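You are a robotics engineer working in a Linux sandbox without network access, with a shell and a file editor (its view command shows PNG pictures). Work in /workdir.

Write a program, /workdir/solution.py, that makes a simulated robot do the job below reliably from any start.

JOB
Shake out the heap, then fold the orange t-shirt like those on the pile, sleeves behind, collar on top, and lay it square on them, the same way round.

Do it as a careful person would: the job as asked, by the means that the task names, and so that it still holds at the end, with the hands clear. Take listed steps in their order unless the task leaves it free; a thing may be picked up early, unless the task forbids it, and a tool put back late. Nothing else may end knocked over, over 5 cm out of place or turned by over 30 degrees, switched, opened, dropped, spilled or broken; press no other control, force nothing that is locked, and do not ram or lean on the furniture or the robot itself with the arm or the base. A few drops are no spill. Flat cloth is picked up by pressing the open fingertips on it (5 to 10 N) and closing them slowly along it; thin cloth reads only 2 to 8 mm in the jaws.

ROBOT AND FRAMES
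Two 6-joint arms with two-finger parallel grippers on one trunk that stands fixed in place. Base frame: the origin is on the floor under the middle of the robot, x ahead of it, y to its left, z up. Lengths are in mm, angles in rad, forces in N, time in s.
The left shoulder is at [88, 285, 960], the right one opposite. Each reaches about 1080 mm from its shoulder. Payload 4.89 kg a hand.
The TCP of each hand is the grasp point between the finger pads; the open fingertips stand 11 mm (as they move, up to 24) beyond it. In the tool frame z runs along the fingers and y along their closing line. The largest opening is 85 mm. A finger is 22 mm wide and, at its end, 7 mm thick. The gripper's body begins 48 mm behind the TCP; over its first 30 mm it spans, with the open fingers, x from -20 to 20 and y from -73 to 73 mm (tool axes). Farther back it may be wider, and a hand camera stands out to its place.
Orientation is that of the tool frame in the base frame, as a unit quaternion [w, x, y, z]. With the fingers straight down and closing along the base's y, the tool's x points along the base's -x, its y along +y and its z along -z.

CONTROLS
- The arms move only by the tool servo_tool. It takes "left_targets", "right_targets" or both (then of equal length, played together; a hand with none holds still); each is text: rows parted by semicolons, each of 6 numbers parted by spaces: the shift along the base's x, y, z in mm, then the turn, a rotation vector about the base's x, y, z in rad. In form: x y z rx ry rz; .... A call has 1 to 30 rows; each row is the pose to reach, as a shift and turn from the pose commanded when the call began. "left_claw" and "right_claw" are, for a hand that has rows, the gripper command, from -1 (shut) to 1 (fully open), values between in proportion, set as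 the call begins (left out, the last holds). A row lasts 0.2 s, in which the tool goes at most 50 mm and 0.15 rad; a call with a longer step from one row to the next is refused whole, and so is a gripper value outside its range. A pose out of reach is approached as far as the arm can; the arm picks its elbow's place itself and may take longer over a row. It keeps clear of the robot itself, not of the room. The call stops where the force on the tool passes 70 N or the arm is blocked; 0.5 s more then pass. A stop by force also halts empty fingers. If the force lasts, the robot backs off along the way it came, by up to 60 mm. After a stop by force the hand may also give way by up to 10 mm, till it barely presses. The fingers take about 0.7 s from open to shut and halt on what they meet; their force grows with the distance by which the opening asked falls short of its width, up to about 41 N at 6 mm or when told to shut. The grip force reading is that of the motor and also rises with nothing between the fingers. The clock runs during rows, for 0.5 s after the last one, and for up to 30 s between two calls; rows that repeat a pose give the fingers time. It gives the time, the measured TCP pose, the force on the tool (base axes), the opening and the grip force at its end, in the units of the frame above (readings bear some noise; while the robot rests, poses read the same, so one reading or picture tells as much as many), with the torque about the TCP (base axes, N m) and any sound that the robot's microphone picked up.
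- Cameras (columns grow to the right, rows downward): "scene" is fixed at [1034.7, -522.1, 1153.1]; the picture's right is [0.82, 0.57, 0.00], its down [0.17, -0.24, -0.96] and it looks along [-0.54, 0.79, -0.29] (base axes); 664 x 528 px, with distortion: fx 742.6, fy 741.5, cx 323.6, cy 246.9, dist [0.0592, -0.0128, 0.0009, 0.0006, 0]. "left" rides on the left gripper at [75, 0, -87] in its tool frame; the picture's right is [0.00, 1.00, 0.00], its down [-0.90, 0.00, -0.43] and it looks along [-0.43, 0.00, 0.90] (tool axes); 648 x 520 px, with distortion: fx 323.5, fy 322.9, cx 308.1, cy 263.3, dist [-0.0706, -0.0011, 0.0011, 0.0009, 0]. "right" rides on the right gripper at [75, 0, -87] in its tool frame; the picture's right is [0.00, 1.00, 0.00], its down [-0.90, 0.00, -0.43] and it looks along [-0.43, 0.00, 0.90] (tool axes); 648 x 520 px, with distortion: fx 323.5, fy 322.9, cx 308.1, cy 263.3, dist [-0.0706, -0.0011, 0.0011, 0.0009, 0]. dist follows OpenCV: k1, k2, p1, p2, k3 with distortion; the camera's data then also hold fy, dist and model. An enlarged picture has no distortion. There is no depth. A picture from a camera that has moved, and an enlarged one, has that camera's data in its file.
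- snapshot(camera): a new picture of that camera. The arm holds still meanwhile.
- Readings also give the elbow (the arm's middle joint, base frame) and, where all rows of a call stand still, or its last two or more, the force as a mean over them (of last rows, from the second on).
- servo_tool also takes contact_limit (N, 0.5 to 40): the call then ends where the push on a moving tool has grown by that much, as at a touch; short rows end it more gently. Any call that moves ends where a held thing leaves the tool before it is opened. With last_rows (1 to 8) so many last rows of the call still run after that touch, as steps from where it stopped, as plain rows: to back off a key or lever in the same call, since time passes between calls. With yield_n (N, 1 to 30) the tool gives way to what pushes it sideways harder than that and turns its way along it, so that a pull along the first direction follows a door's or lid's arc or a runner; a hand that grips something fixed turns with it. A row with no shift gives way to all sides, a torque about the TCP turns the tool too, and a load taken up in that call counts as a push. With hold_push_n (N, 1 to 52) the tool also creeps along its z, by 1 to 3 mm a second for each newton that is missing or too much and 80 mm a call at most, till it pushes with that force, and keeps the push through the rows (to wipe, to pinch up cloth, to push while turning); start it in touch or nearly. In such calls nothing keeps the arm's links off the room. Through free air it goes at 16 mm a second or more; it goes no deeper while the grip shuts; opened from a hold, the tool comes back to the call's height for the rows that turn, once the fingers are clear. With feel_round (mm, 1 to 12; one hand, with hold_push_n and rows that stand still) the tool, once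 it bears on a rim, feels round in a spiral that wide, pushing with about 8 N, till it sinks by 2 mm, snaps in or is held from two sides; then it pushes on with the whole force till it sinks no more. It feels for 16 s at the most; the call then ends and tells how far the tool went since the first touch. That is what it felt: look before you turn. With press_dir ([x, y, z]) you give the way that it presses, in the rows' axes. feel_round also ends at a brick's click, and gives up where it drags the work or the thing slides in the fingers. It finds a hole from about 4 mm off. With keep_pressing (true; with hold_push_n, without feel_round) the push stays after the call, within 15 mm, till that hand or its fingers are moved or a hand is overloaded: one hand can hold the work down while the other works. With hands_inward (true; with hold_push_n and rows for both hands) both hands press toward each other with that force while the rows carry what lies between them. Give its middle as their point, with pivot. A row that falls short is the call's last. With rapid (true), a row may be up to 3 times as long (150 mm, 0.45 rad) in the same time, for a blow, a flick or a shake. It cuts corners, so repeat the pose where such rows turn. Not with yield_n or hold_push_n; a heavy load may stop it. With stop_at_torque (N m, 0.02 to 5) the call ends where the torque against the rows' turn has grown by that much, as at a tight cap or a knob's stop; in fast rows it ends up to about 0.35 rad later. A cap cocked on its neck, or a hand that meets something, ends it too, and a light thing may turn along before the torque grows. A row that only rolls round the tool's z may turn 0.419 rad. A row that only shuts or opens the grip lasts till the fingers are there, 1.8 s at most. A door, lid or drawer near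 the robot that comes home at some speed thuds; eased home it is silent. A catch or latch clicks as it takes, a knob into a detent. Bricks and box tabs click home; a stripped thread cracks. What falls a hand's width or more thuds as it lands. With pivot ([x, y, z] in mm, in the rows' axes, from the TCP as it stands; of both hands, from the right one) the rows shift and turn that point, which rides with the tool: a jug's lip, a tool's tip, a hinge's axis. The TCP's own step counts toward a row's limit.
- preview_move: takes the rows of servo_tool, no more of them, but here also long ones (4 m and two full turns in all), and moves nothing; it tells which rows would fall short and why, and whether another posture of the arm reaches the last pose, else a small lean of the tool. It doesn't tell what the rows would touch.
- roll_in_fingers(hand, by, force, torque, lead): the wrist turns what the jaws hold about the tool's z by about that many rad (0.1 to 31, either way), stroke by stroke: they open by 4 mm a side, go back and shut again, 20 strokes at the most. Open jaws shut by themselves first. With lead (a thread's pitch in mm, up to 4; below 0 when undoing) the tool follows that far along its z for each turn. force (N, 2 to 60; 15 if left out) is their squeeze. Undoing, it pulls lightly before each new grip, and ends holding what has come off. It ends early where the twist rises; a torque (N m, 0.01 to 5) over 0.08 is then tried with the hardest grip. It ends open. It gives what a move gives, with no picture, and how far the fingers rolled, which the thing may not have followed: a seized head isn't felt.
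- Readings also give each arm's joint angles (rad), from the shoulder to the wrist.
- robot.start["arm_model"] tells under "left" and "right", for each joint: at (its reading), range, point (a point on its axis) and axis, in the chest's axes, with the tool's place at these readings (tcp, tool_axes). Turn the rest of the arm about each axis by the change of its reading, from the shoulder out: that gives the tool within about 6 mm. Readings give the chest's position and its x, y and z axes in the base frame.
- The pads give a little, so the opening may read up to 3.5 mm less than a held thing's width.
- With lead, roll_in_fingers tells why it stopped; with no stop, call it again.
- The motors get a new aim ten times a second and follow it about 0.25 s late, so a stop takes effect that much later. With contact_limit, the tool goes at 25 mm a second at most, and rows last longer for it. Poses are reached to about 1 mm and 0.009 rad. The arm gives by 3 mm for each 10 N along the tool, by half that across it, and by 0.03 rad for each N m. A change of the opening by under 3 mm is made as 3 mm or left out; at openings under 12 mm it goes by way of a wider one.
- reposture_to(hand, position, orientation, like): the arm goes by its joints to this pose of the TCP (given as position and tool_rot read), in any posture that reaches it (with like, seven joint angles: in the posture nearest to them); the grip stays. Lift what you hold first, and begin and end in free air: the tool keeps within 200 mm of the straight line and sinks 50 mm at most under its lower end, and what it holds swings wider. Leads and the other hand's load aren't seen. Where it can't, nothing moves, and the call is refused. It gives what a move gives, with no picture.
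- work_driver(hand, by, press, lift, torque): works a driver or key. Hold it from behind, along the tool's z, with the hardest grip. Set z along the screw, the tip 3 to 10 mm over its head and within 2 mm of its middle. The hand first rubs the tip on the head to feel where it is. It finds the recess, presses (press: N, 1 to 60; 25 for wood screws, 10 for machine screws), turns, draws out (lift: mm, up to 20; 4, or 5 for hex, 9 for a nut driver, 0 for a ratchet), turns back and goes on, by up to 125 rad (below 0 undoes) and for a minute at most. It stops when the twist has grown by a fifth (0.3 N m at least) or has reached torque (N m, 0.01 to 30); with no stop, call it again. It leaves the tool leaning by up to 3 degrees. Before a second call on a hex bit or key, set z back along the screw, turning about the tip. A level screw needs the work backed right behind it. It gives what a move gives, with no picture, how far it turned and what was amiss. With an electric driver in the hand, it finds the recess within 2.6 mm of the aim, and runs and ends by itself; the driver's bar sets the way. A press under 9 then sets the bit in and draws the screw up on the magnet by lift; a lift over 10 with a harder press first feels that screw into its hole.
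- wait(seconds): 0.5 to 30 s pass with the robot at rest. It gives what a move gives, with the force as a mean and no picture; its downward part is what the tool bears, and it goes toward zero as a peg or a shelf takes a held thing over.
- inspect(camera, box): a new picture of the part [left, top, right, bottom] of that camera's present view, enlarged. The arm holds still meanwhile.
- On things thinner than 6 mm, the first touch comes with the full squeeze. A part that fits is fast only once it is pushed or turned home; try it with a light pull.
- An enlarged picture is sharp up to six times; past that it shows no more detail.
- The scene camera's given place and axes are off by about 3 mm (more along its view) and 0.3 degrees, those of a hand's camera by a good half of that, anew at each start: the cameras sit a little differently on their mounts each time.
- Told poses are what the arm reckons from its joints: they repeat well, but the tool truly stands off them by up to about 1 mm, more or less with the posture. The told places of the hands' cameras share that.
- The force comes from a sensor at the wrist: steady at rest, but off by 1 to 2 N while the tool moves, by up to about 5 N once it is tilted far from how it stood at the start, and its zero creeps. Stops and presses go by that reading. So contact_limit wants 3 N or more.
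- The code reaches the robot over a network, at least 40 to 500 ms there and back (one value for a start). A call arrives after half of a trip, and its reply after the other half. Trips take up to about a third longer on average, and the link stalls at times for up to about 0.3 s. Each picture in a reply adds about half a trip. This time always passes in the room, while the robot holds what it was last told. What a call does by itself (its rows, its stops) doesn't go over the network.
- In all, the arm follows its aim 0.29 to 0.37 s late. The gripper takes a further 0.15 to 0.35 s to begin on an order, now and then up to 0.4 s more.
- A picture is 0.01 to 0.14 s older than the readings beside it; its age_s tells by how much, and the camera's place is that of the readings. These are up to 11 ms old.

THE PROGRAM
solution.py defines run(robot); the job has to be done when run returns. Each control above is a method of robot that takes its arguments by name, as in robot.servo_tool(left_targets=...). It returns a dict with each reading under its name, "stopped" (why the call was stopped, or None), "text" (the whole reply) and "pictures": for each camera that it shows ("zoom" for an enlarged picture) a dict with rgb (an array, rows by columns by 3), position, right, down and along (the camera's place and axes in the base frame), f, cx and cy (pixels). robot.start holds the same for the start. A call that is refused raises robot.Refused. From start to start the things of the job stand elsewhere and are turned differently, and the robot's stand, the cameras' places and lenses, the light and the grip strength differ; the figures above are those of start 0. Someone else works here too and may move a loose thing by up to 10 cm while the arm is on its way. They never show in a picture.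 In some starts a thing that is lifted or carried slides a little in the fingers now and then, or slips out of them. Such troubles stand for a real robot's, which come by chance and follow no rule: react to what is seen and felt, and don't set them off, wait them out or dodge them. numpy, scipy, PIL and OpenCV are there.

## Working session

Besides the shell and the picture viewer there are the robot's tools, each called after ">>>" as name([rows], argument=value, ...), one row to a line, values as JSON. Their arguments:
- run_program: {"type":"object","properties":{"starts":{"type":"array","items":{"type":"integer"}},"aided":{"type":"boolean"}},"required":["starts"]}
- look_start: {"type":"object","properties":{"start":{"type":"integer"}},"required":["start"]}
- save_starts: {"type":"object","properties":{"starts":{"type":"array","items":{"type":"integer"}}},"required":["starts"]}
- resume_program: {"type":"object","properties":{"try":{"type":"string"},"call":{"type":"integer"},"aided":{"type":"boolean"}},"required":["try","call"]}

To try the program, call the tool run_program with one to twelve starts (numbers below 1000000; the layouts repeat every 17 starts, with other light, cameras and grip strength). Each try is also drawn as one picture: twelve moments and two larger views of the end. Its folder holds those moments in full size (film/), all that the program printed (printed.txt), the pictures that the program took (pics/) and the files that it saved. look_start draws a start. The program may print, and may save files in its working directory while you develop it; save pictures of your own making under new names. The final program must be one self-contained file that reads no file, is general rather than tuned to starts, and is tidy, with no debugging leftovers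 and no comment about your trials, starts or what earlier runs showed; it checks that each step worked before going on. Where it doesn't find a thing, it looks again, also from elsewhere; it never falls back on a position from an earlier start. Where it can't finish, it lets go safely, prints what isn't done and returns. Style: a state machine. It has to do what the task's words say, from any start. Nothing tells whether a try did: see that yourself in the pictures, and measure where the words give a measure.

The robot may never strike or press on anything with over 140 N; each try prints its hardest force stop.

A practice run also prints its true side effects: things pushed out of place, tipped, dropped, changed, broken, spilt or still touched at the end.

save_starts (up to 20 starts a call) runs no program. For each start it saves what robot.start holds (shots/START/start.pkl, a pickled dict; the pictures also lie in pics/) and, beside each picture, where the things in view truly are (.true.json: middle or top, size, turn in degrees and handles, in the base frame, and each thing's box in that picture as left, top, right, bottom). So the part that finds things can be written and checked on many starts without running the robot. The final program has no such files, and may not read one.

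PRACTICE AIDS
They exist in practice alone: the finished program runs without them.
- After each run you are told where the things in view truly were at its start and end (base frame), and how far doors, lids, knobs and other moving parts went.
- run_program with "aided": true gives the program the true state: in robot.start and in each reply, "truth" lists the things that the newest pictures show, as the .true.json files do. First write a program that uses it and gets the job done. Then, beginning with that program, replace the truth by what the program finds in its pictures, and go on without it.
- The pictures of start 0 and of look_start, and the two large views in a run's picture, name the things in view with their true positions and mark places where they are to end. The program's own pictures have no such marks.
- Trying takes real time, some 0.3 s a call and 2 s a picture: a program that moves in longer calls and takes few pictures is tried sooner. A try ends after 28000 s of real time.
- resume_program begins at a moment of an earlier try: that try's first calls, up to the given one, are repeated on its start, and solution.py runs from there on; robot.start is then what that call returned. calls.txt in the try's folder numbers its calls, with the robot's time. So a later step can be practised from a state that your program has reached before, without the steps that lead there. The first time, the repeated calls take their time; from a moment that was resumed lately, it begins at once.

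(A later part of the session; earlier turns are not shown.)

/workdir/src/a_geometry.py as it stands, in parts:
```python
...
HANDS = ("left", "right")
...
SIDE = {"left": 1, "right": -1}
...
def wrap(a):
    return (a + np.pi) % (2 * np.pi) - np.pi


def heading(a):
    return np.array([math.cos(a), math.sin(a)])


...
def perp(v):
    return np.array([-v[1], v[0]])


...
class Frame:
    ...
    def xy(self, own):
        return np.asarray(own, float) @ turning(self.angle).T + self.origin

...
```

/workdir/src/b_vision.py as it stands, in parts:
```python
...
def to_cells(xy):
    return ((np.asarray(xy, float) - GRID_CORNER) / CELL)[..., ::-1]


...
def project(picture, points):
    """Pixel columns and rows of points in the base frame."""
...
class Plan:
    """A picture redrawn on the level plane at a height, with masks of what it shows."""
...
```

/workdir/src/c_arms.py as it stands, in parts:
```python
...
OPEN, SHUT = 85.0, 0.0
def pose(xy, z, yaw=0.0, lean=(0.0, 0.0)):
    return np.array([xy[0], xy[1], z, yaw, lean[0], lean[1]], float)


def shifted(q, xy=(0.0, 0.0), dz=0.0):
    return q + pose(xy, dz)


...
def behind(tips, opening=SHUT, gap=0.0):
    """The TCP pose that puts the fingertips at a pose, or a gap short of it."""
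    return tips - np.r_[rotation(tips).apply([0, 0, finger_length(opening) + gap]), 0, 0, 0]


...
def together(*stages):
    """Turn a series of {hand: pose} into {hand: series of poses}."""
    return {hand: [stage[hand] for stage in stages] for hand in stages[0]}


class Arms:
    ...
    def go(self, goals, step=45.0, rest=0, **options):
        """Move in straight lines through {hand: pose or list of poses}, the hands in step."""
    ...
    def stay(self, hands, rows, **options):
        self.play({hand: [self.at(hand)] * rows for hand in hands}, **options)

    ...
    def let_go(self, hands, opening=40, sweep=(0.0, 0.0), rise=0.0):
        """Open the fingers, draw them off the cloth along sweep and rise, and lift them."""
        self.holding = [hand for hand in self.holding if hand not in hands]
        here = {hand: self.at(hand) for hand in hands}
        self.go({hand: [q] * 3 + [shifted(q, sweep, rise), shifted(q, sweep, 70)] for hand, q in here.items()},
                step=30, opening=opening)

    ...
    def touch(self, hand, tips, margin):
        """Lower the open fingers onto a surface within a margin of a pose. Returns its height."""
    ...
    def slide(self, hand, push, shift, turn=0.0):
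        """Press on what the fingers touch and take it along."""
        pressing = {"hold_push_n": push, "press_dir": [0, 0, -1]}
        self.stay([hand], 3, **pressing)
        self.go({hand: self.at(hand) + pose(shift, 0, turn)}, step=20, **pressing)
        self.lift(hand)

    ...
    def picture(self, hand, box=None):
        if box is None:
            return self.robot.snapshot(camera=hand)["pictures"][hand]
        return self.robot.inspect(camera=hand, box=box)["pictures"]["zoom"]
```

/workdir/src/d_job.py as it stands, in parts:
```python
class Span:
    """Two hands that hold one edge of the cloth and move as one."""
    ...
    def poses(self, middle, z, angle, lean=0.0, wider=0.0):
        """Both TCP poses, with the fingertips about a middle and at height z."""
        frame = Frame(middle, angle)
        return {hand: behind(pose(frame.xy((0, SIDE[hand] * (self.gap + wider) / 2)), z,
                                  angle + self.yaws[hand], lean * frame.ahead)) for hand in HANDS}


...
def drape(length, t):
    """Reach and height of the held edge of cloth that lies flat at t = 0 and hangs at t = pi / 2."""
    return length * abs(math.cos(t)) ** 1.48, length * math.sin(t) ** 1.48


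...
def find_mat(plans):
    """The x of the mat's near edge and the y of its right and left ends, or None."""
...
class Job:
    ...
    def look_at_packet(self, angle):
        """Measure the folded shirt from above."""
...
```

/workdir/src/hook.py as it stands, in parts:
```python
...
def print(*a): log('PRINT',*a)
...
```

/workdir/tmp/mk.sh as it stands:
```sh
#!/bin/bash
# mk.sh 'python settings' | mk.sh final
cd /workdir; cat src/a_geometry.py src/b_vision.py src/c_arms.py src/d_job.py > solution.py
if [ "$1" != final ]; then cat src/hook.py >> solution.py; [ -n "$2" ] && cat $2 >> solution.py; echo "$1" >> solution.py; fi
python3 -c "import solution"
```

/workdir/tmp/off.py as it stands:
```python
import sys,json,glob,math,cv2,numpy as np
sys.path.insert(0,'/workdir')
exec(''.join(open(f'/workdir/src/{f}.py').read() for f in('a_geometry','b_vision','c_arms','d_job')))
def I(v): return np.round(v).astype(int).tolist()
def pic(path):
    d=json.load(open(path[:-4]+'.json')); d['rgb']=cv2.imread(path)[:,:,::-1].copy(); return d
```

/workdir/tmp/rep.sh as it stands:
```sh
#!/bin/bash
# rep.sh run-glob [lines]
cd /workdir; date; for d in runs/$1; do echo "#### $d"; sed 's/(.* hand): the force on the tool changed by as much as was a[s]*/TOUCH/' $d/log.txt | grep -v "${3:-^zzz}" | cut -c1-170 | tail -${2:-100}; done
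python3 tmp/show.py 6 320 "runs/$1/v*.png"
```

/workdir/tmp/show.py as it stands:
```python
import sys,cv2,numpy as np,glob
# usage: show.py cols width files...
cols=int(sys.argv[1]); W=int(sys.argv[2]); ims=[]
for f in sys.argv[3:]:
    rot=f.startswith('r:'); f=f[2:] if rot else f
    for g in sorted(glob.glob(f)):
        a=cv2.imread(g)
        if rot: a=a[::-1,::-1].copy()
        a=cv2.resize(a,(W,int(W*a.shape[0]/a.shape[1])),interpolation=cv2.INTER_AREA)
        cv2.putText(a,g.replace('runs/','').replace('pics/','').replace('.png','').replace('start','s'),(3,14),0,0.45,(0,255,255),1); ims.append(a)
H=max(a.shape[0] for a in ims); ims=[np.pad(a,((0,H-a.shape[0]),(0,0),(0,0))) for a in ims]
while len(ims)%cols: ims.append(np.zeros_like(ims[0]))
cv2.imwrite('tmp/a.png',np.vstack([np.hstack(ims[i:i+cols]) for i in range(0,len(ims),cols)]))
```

View /workdir/tmp/a.png

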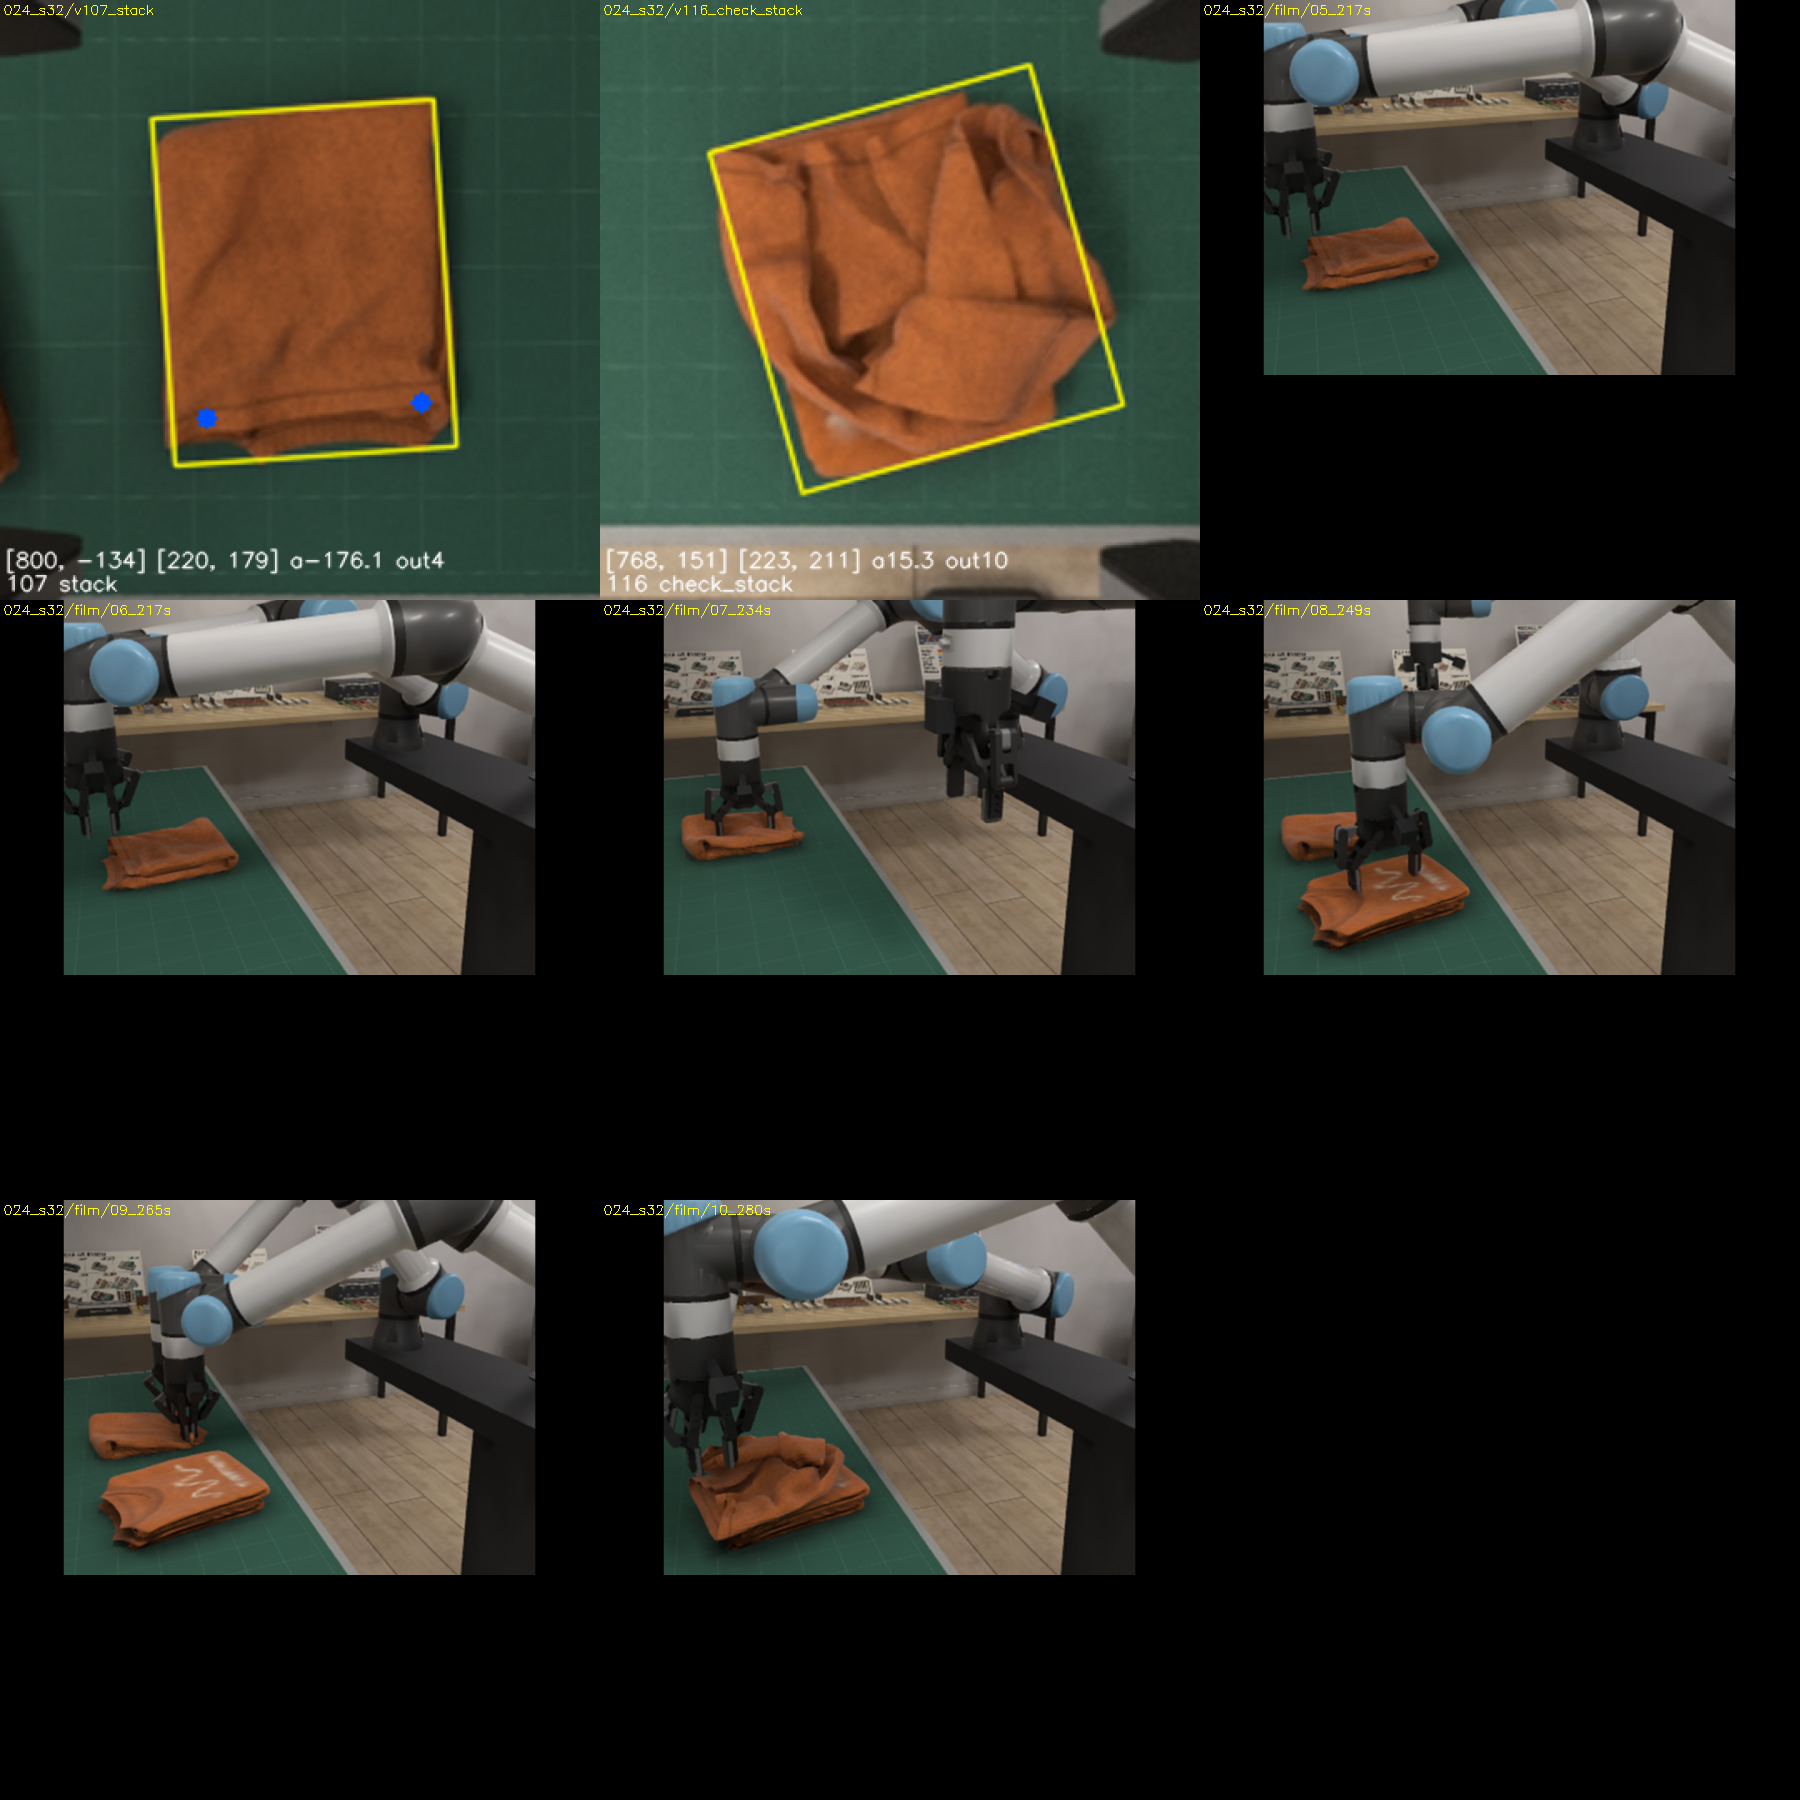

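```bash
cd /workdir && cat > tmp/ex1.py <<'E'
def zoom(job, p, name, r=55):
    pic0=SCENE[0] or job.arms.picture('scene'); SCENE[0]=pic0
    u,v=project(pic0,np.array(p,float)); u=int(np.clip(u,r,663-r)); v=int(np.clip(v,r,527-r))
    z=job.arms.picture('scene',[u-r,v-int(r*.8),u+r,v+int(r*.8)]); cv2.imwrite('z%03d_%s.png'%(_N[0],name),z['rgb'][:,:,::-1])
SCENE=[None]
def EXTRA(job,state):
    self=job; arms=job.arms
    box=self.look_at_packet(self.shirt.angle)
    angle = float(wrap(box.angle + np.pi)); away = heading(angle)
    edge=box.origin-away*(box.length/2-17)
    W,LEAN,OUT,PUSH=P
    # outer finger's inner face OUT mm before the edge
    tips={hand: pose(edge+away*(W/2*math.cos(LEAN)-OUT)+68*SIDE[hand]*perp(away), self.table+W/2*math.sin(LEAN)+7*math.sin(LEAN), angle-SIDE[hand]*np.pi/2, LEAN*away) for hand in HANDS}
    at=np.r_[edge+68*perp(away),745]
    arms.go({hand:[shifted(behind(q,W),dz=70),shifted(behind(q,W),dz=5)] for hand,q in tips.items()},opening=W)
    arms.stay(HANDS,3,hold_push_n=PUSH,press_dir=[0,0,-1]); zoom(job,at,'down')
    for w in STEPS:
        arms.stay(HANDS,3,hold_push_n=PUSH,press_dir=[0,0,-1],opening=w); zoom(job,at,'w%d'%w)
    arms.holding=list(HANDS)
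    arms.go({h:shifted(arms.at(h),15*away,50) for h in HANDS}); zoom(job,at+[0,0,25],'up')
    arms.go({h:shifted(arms.at(h),60*away,90) for h in HANDS}); zoom(job,at+[60,0,70],'up2',110)
E
tmp/mk.sh "P=(40,0.33,6,9); STEPS=(26,0); RESUME='/workdir/runs/023_start32/state_105_stack.pkl'" tmp/ex1.py
```

```text
(no output)
```

>>> resume_program(try="023_start32", call=105)

```text
start 32: the program ran to its end; ended at 272 s after 14 calls; force stops 0; side effects: merch pile was pushed out of place; merch tee is still touched; picture: runs/025_start32/film.png
truly, at the start (base frame, mm): orange t-shirt middle [824.0, 155.0, 762.0], its own corners (two of the hem, then the upper outer ends) [[748.0, 133.0, 731.0], [817.0, 157.0, 731.0], [894.0, 69.0, 731.0], [753.0, 218.0, 731.0]], the middle of its top edge [911.0, 151.0, 735.0], 20% lying open
truly, at the end (base frame, mm): orange t-shirt middle [820.0, -147.0, 787.0], its own corners (two of the hem, then the upper outer ends) [[784.0, -84.0, 874.0], [767.0, -163.0, 862.0], [777.0, -133.0, 774.0], [819.0, -176.0, 804.0]], the middle of its top edge [788.0, -186.0, 834.0], 19% lying open; folded orange t-shirt middle [758.0, 158.0, 761.0], turned -77.0 degrees; folded orange t-shirt middle [771.0, 160.0, 740.0], turned -79.0 degrees; duster middle [1132.0, -13.0, 747.0], its own corners [[1091.0, 104.0, 732.0], [1140.0, 29.0, 731.0], [1183.0, -107.0, 731.0], [1151.0, 53.0, 733.0]], 22% lying open; box leaflet middle [1192.0, -350.0, 863.0], turned -90.0 degrees
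```

```bash
cd /workdir && tmp/rep.sh '025_*' 90;  python3 tmp/show.py 3 560 'runs/025_*/z*.png'
```

```text
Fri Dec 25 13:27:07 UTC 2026
#### runs/025_start32
106 r3 t257  L[562, 380, 951] y0.00 l0.00 F[0, 0, 0] w85.1 R[792, -80, 1051] y1.57 l0.27 F[0, 0, 0] w84.7
   box [799, -134] [221, 179] a-176.0 out4
108 r8 t261  L[707, -73, 765] y-1.50 l0.33 F[2, 0, 0] w39.5 R[717, -209, 766] y1.65 l0.33 F[1, 1, -1] w40.5
109 r14 t263  L[707, -73, 757] y-1.50 l0.33 F[1, 1, 5] w40.5 R[717, -209, 758] y1.65 l0.33 F[-1, 1, 5] w41.2
112 r32 t265  L[707, -73, 756] y-1.50 l0.34 F[0, 1, 9] w26.4 R[718, -209, 757] y1.64 l0.34 F[0, 1, 9] w26.4
114 r66 t269  L[709, -73, 759] y-1.50 l0.34 F[4, 1, 10] w4.4 R[718, -209, 760] y1.64 l0.34 F[0, 2, 9] w6.5
116 r74 t271  L[723, -71, 804] y-1.50 l0.33 F[2, 0, -1] w4.4 R[732, -208, 804] y1.64 l0.33 F[0, 2, -2] w6.1
118 r83 t272  L[782, -68, 894] y-1.50 l0.33 F[1, 0, 0] w4.0 R[792, -204, 894] y1.64 l0.33 F[0, 1, -1] w6.1
```

View /workdir/tmp/a.png

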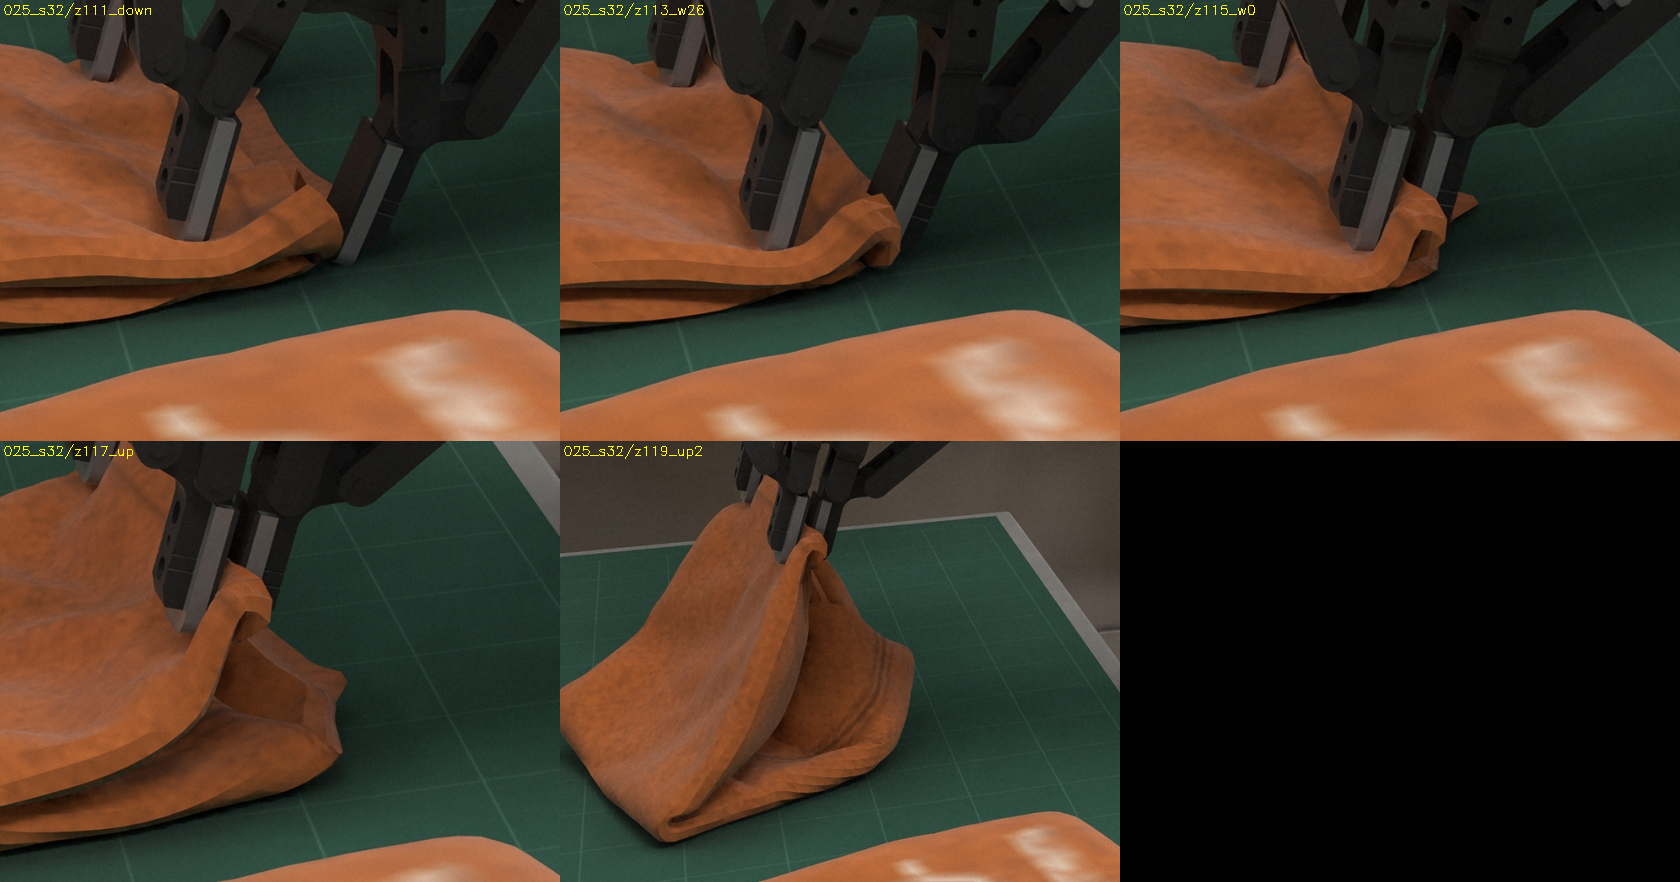

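```bash
cd /workdir && cat > tmp/t1.py <<'E'
exec(open('tmp/off.py').read())
import pickle
for f in sorted(glob.glob('runs/021_*/pics/*'))[:0]: print(f)
for d in sorted(glob.glob('runs/021_*')):
    fs=sorted(glob.glob(d+'/pics/*right*.png'))[:1]
    for f in fs:
        p=pic(f); pl=Plan(p,730); m=find_mat([pl])
        c=int(to_cells((600,-20))[0]); prof=pl.rgb[:,c-30:c+30].astype(float).mean(axis=1)
        r0=int((m[0]-200)/2)
        print(d[-8:],m[0],I(p['position']),[ (200+2*r,I(prof[r])) for r in range(r0-14,r0+3,2)])
E
python3 tmp/t1.py; ls runs/021_start32/pics | head -20; python3 -c "
import pickle;d=pickle.load(open('shots/3/start.pkl','rb'));print(d.keys())"; ls shots/3 shots/3/pics
```

```text
_start17 596.0 [515, -217, 1181] [(568, [107, 103, 95]), (572, [106, 102, 93]), (576, [76, 75, 71]), (580, [94, 100, 103]), (584, [127, 135, 140]), (588, [126, 134, 139]), (592, [126, 137, 141]), (596, [50, 80, 75]), (600, [45, 81, 74])]
_start18 592.0 [486, -8, 1119] [(564, [107, 99, 86]), (568, [104, 97, 87]), (572, [84, 82, 81]), (576, [125, 127, 131]), (580, [160, 165, 170]), (584, [162, 166, 171]), (588, [164, 170, 174]), (592, [73, 104, 98]), (596, [60, 102, 93])]
_start19 594.0 [470, -128, 1146] [(566, [116, 104, 85]), (570, [105, 95, 82]), (574, [93, 87, 79]), (578, [128, 125, 118]), (582, [142, 138, 131]), (586, [141, 138, 130]), (590, [134, 135, 126]), (594, [63, 86, 73]), (598, [51, 83, 68])]
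_start21 594.0 [507, -131, 1120] [(566, [131, 116, 99]), (570, [125, 112, 97]), (574, [83, 76, 69]), (578, [115, 111, 106]), (582, [122, 118, 113]), (586, [125, 120, 115]), (590, [111, 112, 106]), (594, [47, 72, 61]), (598, [46, 74, 62])]
_start22 592.0 [506, -207, 1173] [(564, [122, 105, 88]), (568, [123, 106, 89]), (572, [89, 80, 71]), (576, [130, 124, 117]), (580, [162, 155, 146]), (584, [163, 155, 146]), (588, [163, 158, 149]), (592, [65, 91, 76]), (596, [60, 94, 77])]
_start25 594.0 [437, -227, 1169] [(566, [88, 78, 64]), (570, [83, 77, 68]), (574, [81, 76, 68]), (578, [148, 144, 133]), (582, [164, 159, 148]), (586, [164, 158, 148]), (590, [162, 163, 151]), (594, [61, 90, 74]), (598, [60, 95, 77])]
_start27 644.0 [556, -152, 1131] [(616, [107, 100, 94]), (620, [107, 100, 95]), (624, [77, 74, 73]), (628, [88, 90, 94]), (632, [124, 127, 134]), (636, [125, 128, 136]), (640, [126, 130, 137]), (644, [58, 81, 79]), (648, [45, 77, 71])]
_start29 598.0 [567, -269, 1155] [(570, [129, 121, 108]), (574, [117, 110, 100]), (578, [129, 124, 113]), (582, [101, 102, 101]), (586, [116, 120, 122]), (590, [118, 122, 123]), (594, [117, 122, 123]), (598, [55, 79, 73]), (602, [42, 74, 66])]
_start32 594.0 [478, -94, 1105] [(566, [94, 82, 66]), (570, [92, 82, 69]), (574, [77, 73, 68]), (578, [90, 87, 83]), (582, [111, 109, 105]), (586, [112, 110, 105]), (590, [113, 111, 106]), (594, [59, 74, 65]), (598, [40, 67, 56])]
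000_left.json
000_left.png
000_right.json
000_right.png
000_scene.json
000_scene.png
002_left.json
002_left.png
003_right.json
003_right.png
006_left.json
006_left.png
011_left.json
011_left.png
016_left.json
016_left.png
030_zoom.json
030_zoom.png
046_zoom.json
046_zoom.png
dict_keys(['stopped', 'text', 'time_s', 'left_position', 'left_tool_rot', 'left_contact_force', 'left_ft_torque', 'left_grip_width', 'left_grasp_force', 'left_joint angles', 'left_elbow', 'right_position', 'right_tool_rot', 'right_contact_force', 'right_ft_torque', 'right_grip_width', 'right_grasp_force', 'right_joint angles', 'right_elbow', 'chest position', 'chest axes', 'pictures', 'arm_model'])
shots/3:
pics
start.pkl

shots/3/pics:
000_left.json
000_left.png
000_left.true.json
000_right.json
000_right.png
000_right.true.json
000_scene.json
000_scene.png
000_scene.true.json
```

```bash
cd /workdir && python3 - <<'E'
s=open('tmp/ex1.py').read()
open('tmp/zoom.py','w').write(s[:s.index('def EXTRA')])
E
cat tmp/zoom.py > tmp/ex2.py; cat >> tmp/ex2.py <<'E'
def EXTRA(job,state):
    self=job; arms=job.arms; pile=self.pile
    box=self.look_at_packet(self.shirt.angle)
    OVER,LEAN=P; RIM=-16
    place=self.bench.xy((RIM-OVER-17+box.length/2,-90)); angle=self.bench.angle; away=self.bench.ahead
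    grip=box.origin-35*box.ahead
    arms.touch("right", pose(grip, self.table + 22, box.angle - np.pi / 2), 24)
    arms.slide("right", 3, place+35*away - grip, wrap(angle+np.pi-box.angle))
    at=np.r_[self.bench.xy((RIM-15,-90+68)),730]
    def both(depth,z,lean): return {h:pose(self.bench.xy((depth,-90+66*SIDE[h])),z,angle-SIDE[h]*np.pi/2,lean*away) for h in HANDS}
    # TCP poses
    arms.go(together(both(RIM-60,self.table+130,0.6),both(RIM-110,self.table+20,LEAN),both(RIM-70,self.table-12,LEAN)),opening=OPEN)
    zoom(job,at,'before',80)
    arms.go(both(RIM-21,self.table-12,LEAN)); zoom(job,at,'in')
    arms.go(both(RIM-23,self.table+8,LEAN),opening=60); zoom(job,at,'w60')
    arms.go(both(RIM-26,self.table+12,LEAN),opening=30,rest=1); zoom(job,at,'w30')
    arms.stay(HANDS,3,opening=0); zoom(job,at,'w0')
    arms.holding=list(HANDS)
    span=Span(arms); length=box.length-17-OVER
    tail=self.bench.xy((RIM+length,-90)); top=self.pile_top+length+45
    rise = [span.poses(tail - away * (drape(length, t)[0] + 10 * t), self.table + 12 + drape(length, t)[1], angle, LEAN*(1-t/2),
                           wider=2 * t) for t in np.linspace(0, np.pi / 2, 6)[1:]]
    arms.go(together(*rise, span.poses(tail - 30 * away, top, angle, 0, 4)), step=30)
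    zoom(job,np.r_[tail-30*away,top-100],'hang',130)
    tail = pile.xy((8 - pile.length / 2, 0))
    arms.go(span.poses(tail - 5 * pile.ahead, top, pile.angle, 0, 4), step=30, rest=2)
    zoom(job,np.r_[tail,top-100],'over',150)
    fall = [span.poses(tail + pile.ahead * drape(length - 8, t)[0], self.pile_top + 18 + drape(length, t)[1] - 6.4 * t,
                       pile.angle, 0, 4) for t in np.linspace(1.45, 0, 8)]
    arms.go(together(*fall), step=25)
    zoom(job,np.r_[pile.origin,790],'laid',120)
    arms.let_go(HANDS, 36, sweep=35 * pile.ahead, rise=5)
    zoom(job,np.r_[pile.origin,790],'free',120)
    return self.check_stack
E
tmp/mk.sh "P=(33,1.45); STOP={'recover':0,'return_pile':0}; RESUME='/workdir/runs/023_start32/state_105_stack.pkl'" tmp/ex2.py
```

```text
(no output)
```

>>> resume_program(try="023_start32", call=105)

```text
start 32: the program ran to its end; ended at 266 s after 4 calls; force stops 0; side effects: merch pile was pushed out of place; picture: runs/026_start32/film.png
truly, at the start (base frame, mm): orange t-shirt middle [824.0, 155.0, 762.0], its own corners (two of the hem, then the upper outer ends) [[748.0, 133.0, 731.0], [817.0, 157.0, 731.0], [894.0, 69.0, 731.0], [753.0, 218.0, 731.0]], the middle of its top edge [911.0, 151.0, 735.0], 20% lying open
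truly, at the end (base frame, mm): orange t-shirt middle [808.0, -133.0, 743.0], its own corners (two of the hem, then the upper outer ends) [[697.0, -96.0, 742.0], [718.0, -149.0, 736.0], [787.0, -102.0, 741.0], [794.0, -169.0, 741.0]], the middle of its top edge [694.0, -155.0, 732.0], 26% lying open; folded orange t-shirt middle [758.0, 158.0, 761.0], turned -77.0 degrees; folded orange t-shirt middle [771.0, 160.0, 740.0], turned -79.0 degrees; duster middle [1132.0, -13.0, 747.0], its own corners [[1091.0, 104.0, 732.0], [1140.0, 29.0, 731.0], [1183.0, -107.0, 731.0], [1151.0, 53.0, 733.0]], 22% lying open; box leaflet middle [1192.0, -350.0, 863.0], turned -90.0 degrees
CRASH
```

```bash
cd /workdir && tmp/rep.sh '026_*' 90;  python3 tmp/show.py 4 450 'runs/026_*/z*.png' 'runs/026_*/v*check*'
```

```text
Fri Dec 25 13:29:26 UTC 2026
#### runs/026_start32
106 r2 t257  L[562, 380, 951] y0.00 l0.00 F[0, 0, 0] w85.1 R[792, -80, 1051] y1.57 l0.27 F[0, 0, 0] w84.7
   box [799, -134] [221, 179] a-176.0 out4
108 r6 t264  R[816, -111, 928] y-2.02 l0.12 F[0, 1, 1] w84.7
109 r6 t266  R[822, -119, 900] y-2.83 l0.07 F[-1, 0, 0] w84.7
Traceback (most recent call last):
  File "solution.py", line 1077, in run
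    if EXTRA: state=EXTRA(job,state)
                    ~~~~~^^^^^^^^^^^
  File "solution.py", line 1093, in EXTRA
    arms.touch("right", pose(grip, self.table + 22, box.angle - np.pi / 2), 24)
    ~~~~~~~~~~^^^^^^^^^^^^^^^^^^^^^^^^^^^^^^^^^^^^^^^^^^^^^^^^^^^^^^^^^^^^^^^^^
  File "solution.py", line 470, in touch
    self.go({hand: [shifted(start, dz=50), start]}, opening=OPEN)
    ~~~~~~~^^^^^^^^^^^^^^^^^^^^^^^^^^^^^^^^^^^^^^^^^^^^^^^^^^^^^^
  File "solution.py", line 432, in go
    return self.play({hand: path + path[-1:] * rest for hand, path in paths.items()}, **options)
           ~~~~~~~~~^^^^^^^^^^^^^^^^^^^^^^^^^^^^^^^^^^^^^^^^^^^^^^^^^^^^^^^^^^^^^^^^^^^^^^^^^^^^
  File "solution.py", line 418, in play
    raise Trouble(f"the {hand} hand fell short of its pose")
<run_path>.Trouble: the right hand fell short of its pose
Traceback (most recent call last):
  File "/workdir/tmp/show.py", line 11, in <module>
    H=max(a.shape[0] for a in ims); ims=[np.pad(a,((0,H-a.shape[0]),(0,0),(0,0))) for a in ims]
ValueError: max() iterable argument is empty
```

View /workdir/tmp/a.png

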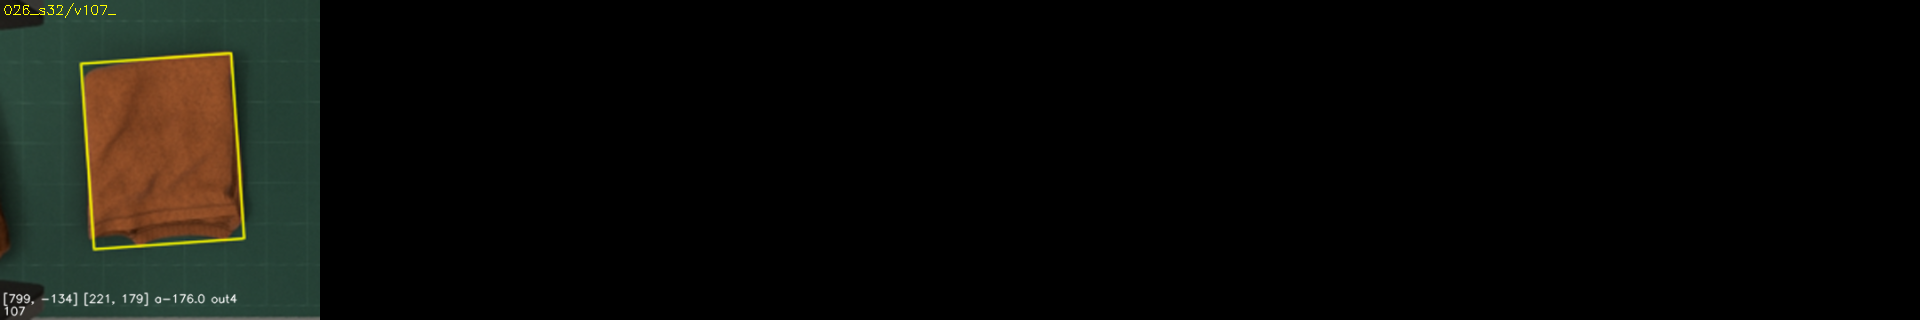

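```bash
cd /workdir && sed -i 's/grip=box.origin-35\*box.ahead/grip=box.origin+15*box.ahead/; s/box.angle - np.pi \/ 2), 24)/wrap(box.angle + np.pi)), 24)/; s/place+35\*away - grip/place-15*away - grip/' tmp/ex2.py
tmp/mk.sh "P=(33,1.45); STOP={'recover':0,'return_pile':0}; RESUME='/workdir/runs/023_start32/state_105_stack.pkl'" tmp/ex2.py
```

```text
(no output)
```

>>> resume_program(try="023_start32", call=105)

```text
start 32: the program ran to its end; ended at 274 s after 8 calls; force stops 0; side effects: merch pile was pushed out of place; picture: runs/027_start32/film.png
truly, at the start (base frame, mm): orange t-shirt middle [824.0, 155.0, 762.0], its own corners (two of the hem, then the upper outer ends) [[748.0, 133.0, 731.0], [817.0, 157.0, 731.0], [894.0, 69.0, 731.0], [753.0, 218.0, 731.0]], the middle of its top edge [911.0, 151.0, 735.0], 20% lying open
truly, at the end (base frame, mm): orange t-shirt middle [645.0, -90.0, 741.0], its own corners (two of the hem, then the upper outer ends) [[537.0, -44.0, 730.0], [557.0, -100.0, 727.0], [626.0, -57.0, 741.0], [627.0, -124.0, 741.0]], the middle of its top edge [547.0, -106.0, 699.0], 25% lying open; folded orange t-shirt middle [758.0, 158.0, 761.0], turned -77.0 degrees; folded orange t-shirt middle [771.0, 160.0, 740.0], turned -79.0 degrees
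CRASH
```

```bash
cd /workdir && tmp/rep.sh '027_*' 90;  python3 tmp/show.py 4 450 'runs/027_*/z*.png' 'runs/027_*/v*check*'
```

```text
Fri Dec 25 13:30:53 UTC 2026
#### runs/027_start32
106 r2 t257  L[563, 380, 951] y0.00 l0.00 F[0, 0, 0] w85.1 R[792, -81, 1051] y1.57 l0.27 F[0, 0, 1] w84.7
   box [800, -134] [220, 179] a-176.0 out5
108 r5 t261  R[785, -135, 787] y0.07 l0.00 F[0, 0, 0] w84.7
109 r12 t263 TOUCH R[786, -135, 753] y0.07 l0.00 F[0, 0, 2] w84.7
110 r18 t265  R[785, -135, 753] y0.07 l0.00 F[0, 0, 2] w84.7
111 r27 t267  R[622, -90, 753] y0.00 l0.00 F[0, 0, 3] w84.7
112 r32 t268  R[620, -90, 822] y0.00 l0.00 F[0, -1, -1] w84.7
113 r36 t274  L[473, -24, 767] y-1.57 l1.33 F[3, 1, -1] w85.1 R[476, -156, 769] y1.57 l1.30 F[0, 2, -4] w84.7
Traceback (most recent call last):
  File "solution.py", line 1077, in run
    if EXTRA: state=EXTRA(job,state)
                    ~~~~~^^^^^^^^^^^
  File "solution.py", line 1098, in EXTRA
    arms.go(together(both(RIM-60,self.table+130,0.6),both(RIM-110,self.table+20,LEAN),both(RIM-70,self.table-12,LEAN)),opening=OPEN)
    ~~~~~~~^^^^^^^^^^^^^^^^^^^^^^^^^^^^^^^^^^^^^^^^^^^^^^^^^^^^^^^^^^^^^^^^^^^^^^^^^^^^^^^^^^^^^^^^^^^^^^^^^^^^^^^^^^^^^^^^^^^^^^^^^
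  File "solution.py", line 432, in go
    return self.play({hand: path + path[-1:] * rest for hand, path in paths.items()}, **options)
           ~~~~~~~~~^^^^^^^^^^^^^^^^^^^^^^^^^^^^^^^^^^^^^^^^^^^^^^^^^^^^^^^^^^^^^^^^^^^^^^^^^^^^
  File "solution.py", line 418, in play
    raise Trouble(f"the {hand} hand fell short of its pose")
<run_path>.Trouble: the left hand fell short of its pose
Traceback (most recent call last):
  File "/workdir/tmp/show.py", line 11, in <module>
    H=max(a.shape[0] for a in ims); ims=[np.pad(a,((0,H-a.shape[0]),(0,0),(0,0))) for a in ims]
ValueError: max() iterable argument is empty
```

View /workdir/tmp/a.png

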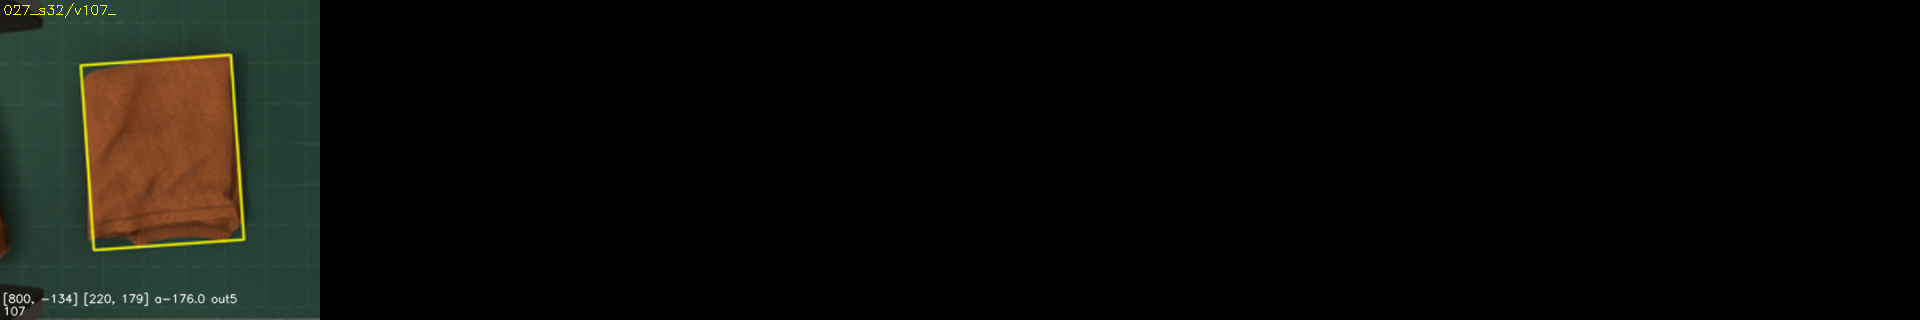

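```bash
cd /workdir && python3 tmp/show.py 2 900 'runs/027_*/film/11*'; ls runs/027_*/ runs/027_*/film; tail -3 runs/027*/calls.txt
```

```text
runs/027_start32/:
calls.txt
film
film.png
log.txt
pics
printed.txt
solution.py
v107_.png

runs/027_start32/film:
00_253s.png
01_253s.png
02_253s.png
03_267s.png
04_267s.png
05_267s.png
06_267s.png
07_267s.png
08_267s.png
09_274s.png
10_274s.png
11_274s.png
111 267.4 s servo_tool
112 268.5 s servo_tool
113 273.8 s servo_tool
```

View /workdir/tmp/a.png

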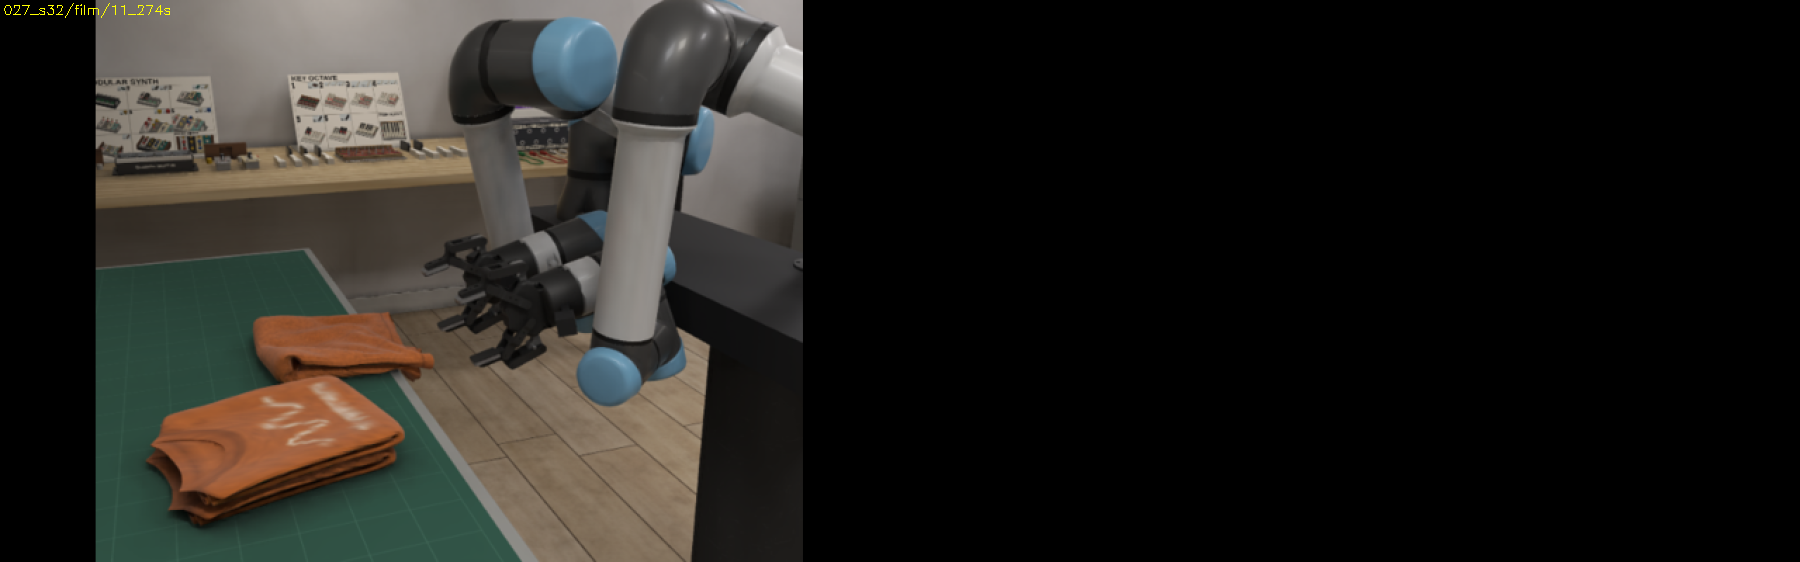

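```bash
cd /workdir && python3 - <<'E'
s=open('tmp/ex2.py').read()
a=s.index('    def both'); b=s.index('    arms.holding=list')
s=s[:a]+'''    def both(depth,z,w,lean=LEAN):
        return {h:behind(pose(self.bench.xy((RIM+depth+w/2*math.cos(lean),-90+66*SIDE[h])),self.table+z+w/2*math.sin(lean),angle-SIDE[h]*np.pi/2,lean*away),w) for h in HANDS}
    arms.go(together(both(-60,90,85,0.8),both(-60,-36,85)),opening=OPEN)
    zoom(job,at,'before',80)
    arms.go(both(-7,-36,85)); zoom(job,at,'in')
    arms.go(both(-7,6,85),step=20); zoom(job,at,'up')
    arms.go(both(-7,6,40),opening=40,rest=1,step=10); zoom(job,at,'w40')
    arms.stay(HANDS,4,opening=0); zoom(job,at,'w0')
'''+s[b:]
s=s.replace("self.table + 12 + drape","self.table + 22 + drape")
open('tmp/ex2.py','w').write(s)
E
tmp/mk.sh "P=(33,1.05); STOP={'recover':0,'return_pile':0}; RESUME='/workdir/runs/023_start32/state_105_stack.pkl'" tmp/ex2.py
```

```text
(no output)
```

>>> resume_program(try="023_start32", call=105)

```text
start 32: the program ran to its end; ended at 301 s after 28 calls; force stops 0; side effects: merch pile was pushed out of place; picture: runs/028_start32/film.png
truly, at the start (base frame, mm): orange t-shirt middle [824.0, 155.0, 762.0], its own corners (two of the hem, then the upper outer ends) [[748.0, 133.0, 731.0], [817.0, 157.0, 731.0], [894.0, 69.0, 731.0], [753.0, 218.0, 731.0]], the middle of its top edge [911.0, 151.0, 735.0], 20% lying open
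truly, at the end (base frame, mm): orange t-shirt middle [765.0, 166.0, 785.0], its own corners (two of the hem, then the upper outer ends) [[855.0, 227.0, 784.0], [867.0, 185.0, 783.0], [757.0, 200.0, 783.0], [776.0, 140.0, 786.0]], the middle of its top edge [869.0, 181.0, 794.0], 27% lying open; folded orange t-shirt middle [758.0, 158.0, 761.0], turned -77.0 degrees; folded orange t-shirt middle [771.0, 160.0, 740.0], turned -79.0 degrees
```

```bash
cd /workdir && tmp/rep.sh '028_*' 90;  python3 tmp/show.py 4 450 'runs/028_*/z*.png' 'runs/028_*/v*check*'
```

```text
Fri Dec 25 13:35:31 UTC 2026
#### runs/028_start32
106 r5 t257  L[562, 380, 951] y0.00 l0.00 F[0, 0, 0] w85.1 R[792, -80, 1051] y1.57 l0.27 F[0, 0, 0] w84.7
   box [799, -134] [221, 179] a-176.0 out4
108 r9 t261  R[785, -136, 788] y0.07 l0.01 F[0, 0, 0] w84.7
109 r22 t264 TOUCH R[785, -136, 753] y0.07 l0.01 F[0, 0, 3] w84.7
110 r28 t265  R[785, -136, 753] y0.07 l0.01 F[0, 0, 3] w84.7
111 r39 t267  R[621, -90, 753] y0.00 l0.01 F[1, 0, 3] w84.7
112 r43 t269  R[621, -90, 822] y0.00 l0.01 F[0, -1, -1] w84.7
113 r47 t273  L[527, -24, 737] y-1.57 l1.05 F[4, 1, 0] w85.1 R[528, -156, 737] y1.57 l1.04 F[0, 2, -3] w84.7
116 r51 t275  L[581, -24, 736] y-1.57 l1.05 F[3, 2, -1] w85.1 R[581, -156, 736] y1.57 l1.06 F[-1, 2, -3] w84.7
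118 r57 t276  L[581, -24, 778] y-1.57 l1.05 F[3, 2, -2] w85.1 R[581, -156, 779] y1.57 l1.05 F[-1, 2, -4] w84.7
120 r66 t279  L[560, -24, 765] y-1.58 l1.05 F[4, 2, 0] w39.5 R[559, -156, 765] y1.57 l1.04 F[0, 2, -3] w40.5
122 r78 t282  L[560, -24, 765] y-1.57 l1.05 F[3, 2, 0] w6.5 R[559, -156, 765] y1.57 l1.05 F[0, 2, -3] w7.2
124 r100 t286  L[717, -22, 1011] y-1.56 l0.01 F[1, 0, 0] w6.1 R[717, -158, 1011] y1.57 l0.01 F[0, 0, 0] w7.2
126 r116 t289  L[635, 203, 1010] y-1.32 l0.00 F[1, 0, 0] w6.1 R[668, 70, 1010] y1.81 l0.01 F[0, 1, -1] w7.2
128 r137 t293  L[799, 242, 816] y-1.32 l0.00 F[0, -1, 5] w6.5 R[830, 110, 815] y1.81 l0.08 F[0, 0, 4] w7.2
130 r155 t296  L[833, 251, 884] y-1.32 l0.00 F[0, 0, 0] w36.5 R[865, 118, 884] y1.82 l0.27 F[1, 1, 0] w36.5
== check_stack (after call 131) table 730.5 top 771.5 {1: 82.38843792851495, -1: 89.57281257538891}
132 r159 t301  L[756, 113, 1093] y-1.57 l0.27 F[2, 0, -1] w85.1 R[562, -380, 949] y-0.01 l0.01 F[0, 1, 0] w84.7
   box [765, 169] [227, 184] a15.5 out3
== return_pile (after call 133) table 730.5 top 771.5 {1: 82.38843792851495, -1: 89.57281257538891}
stop at return_pile
```

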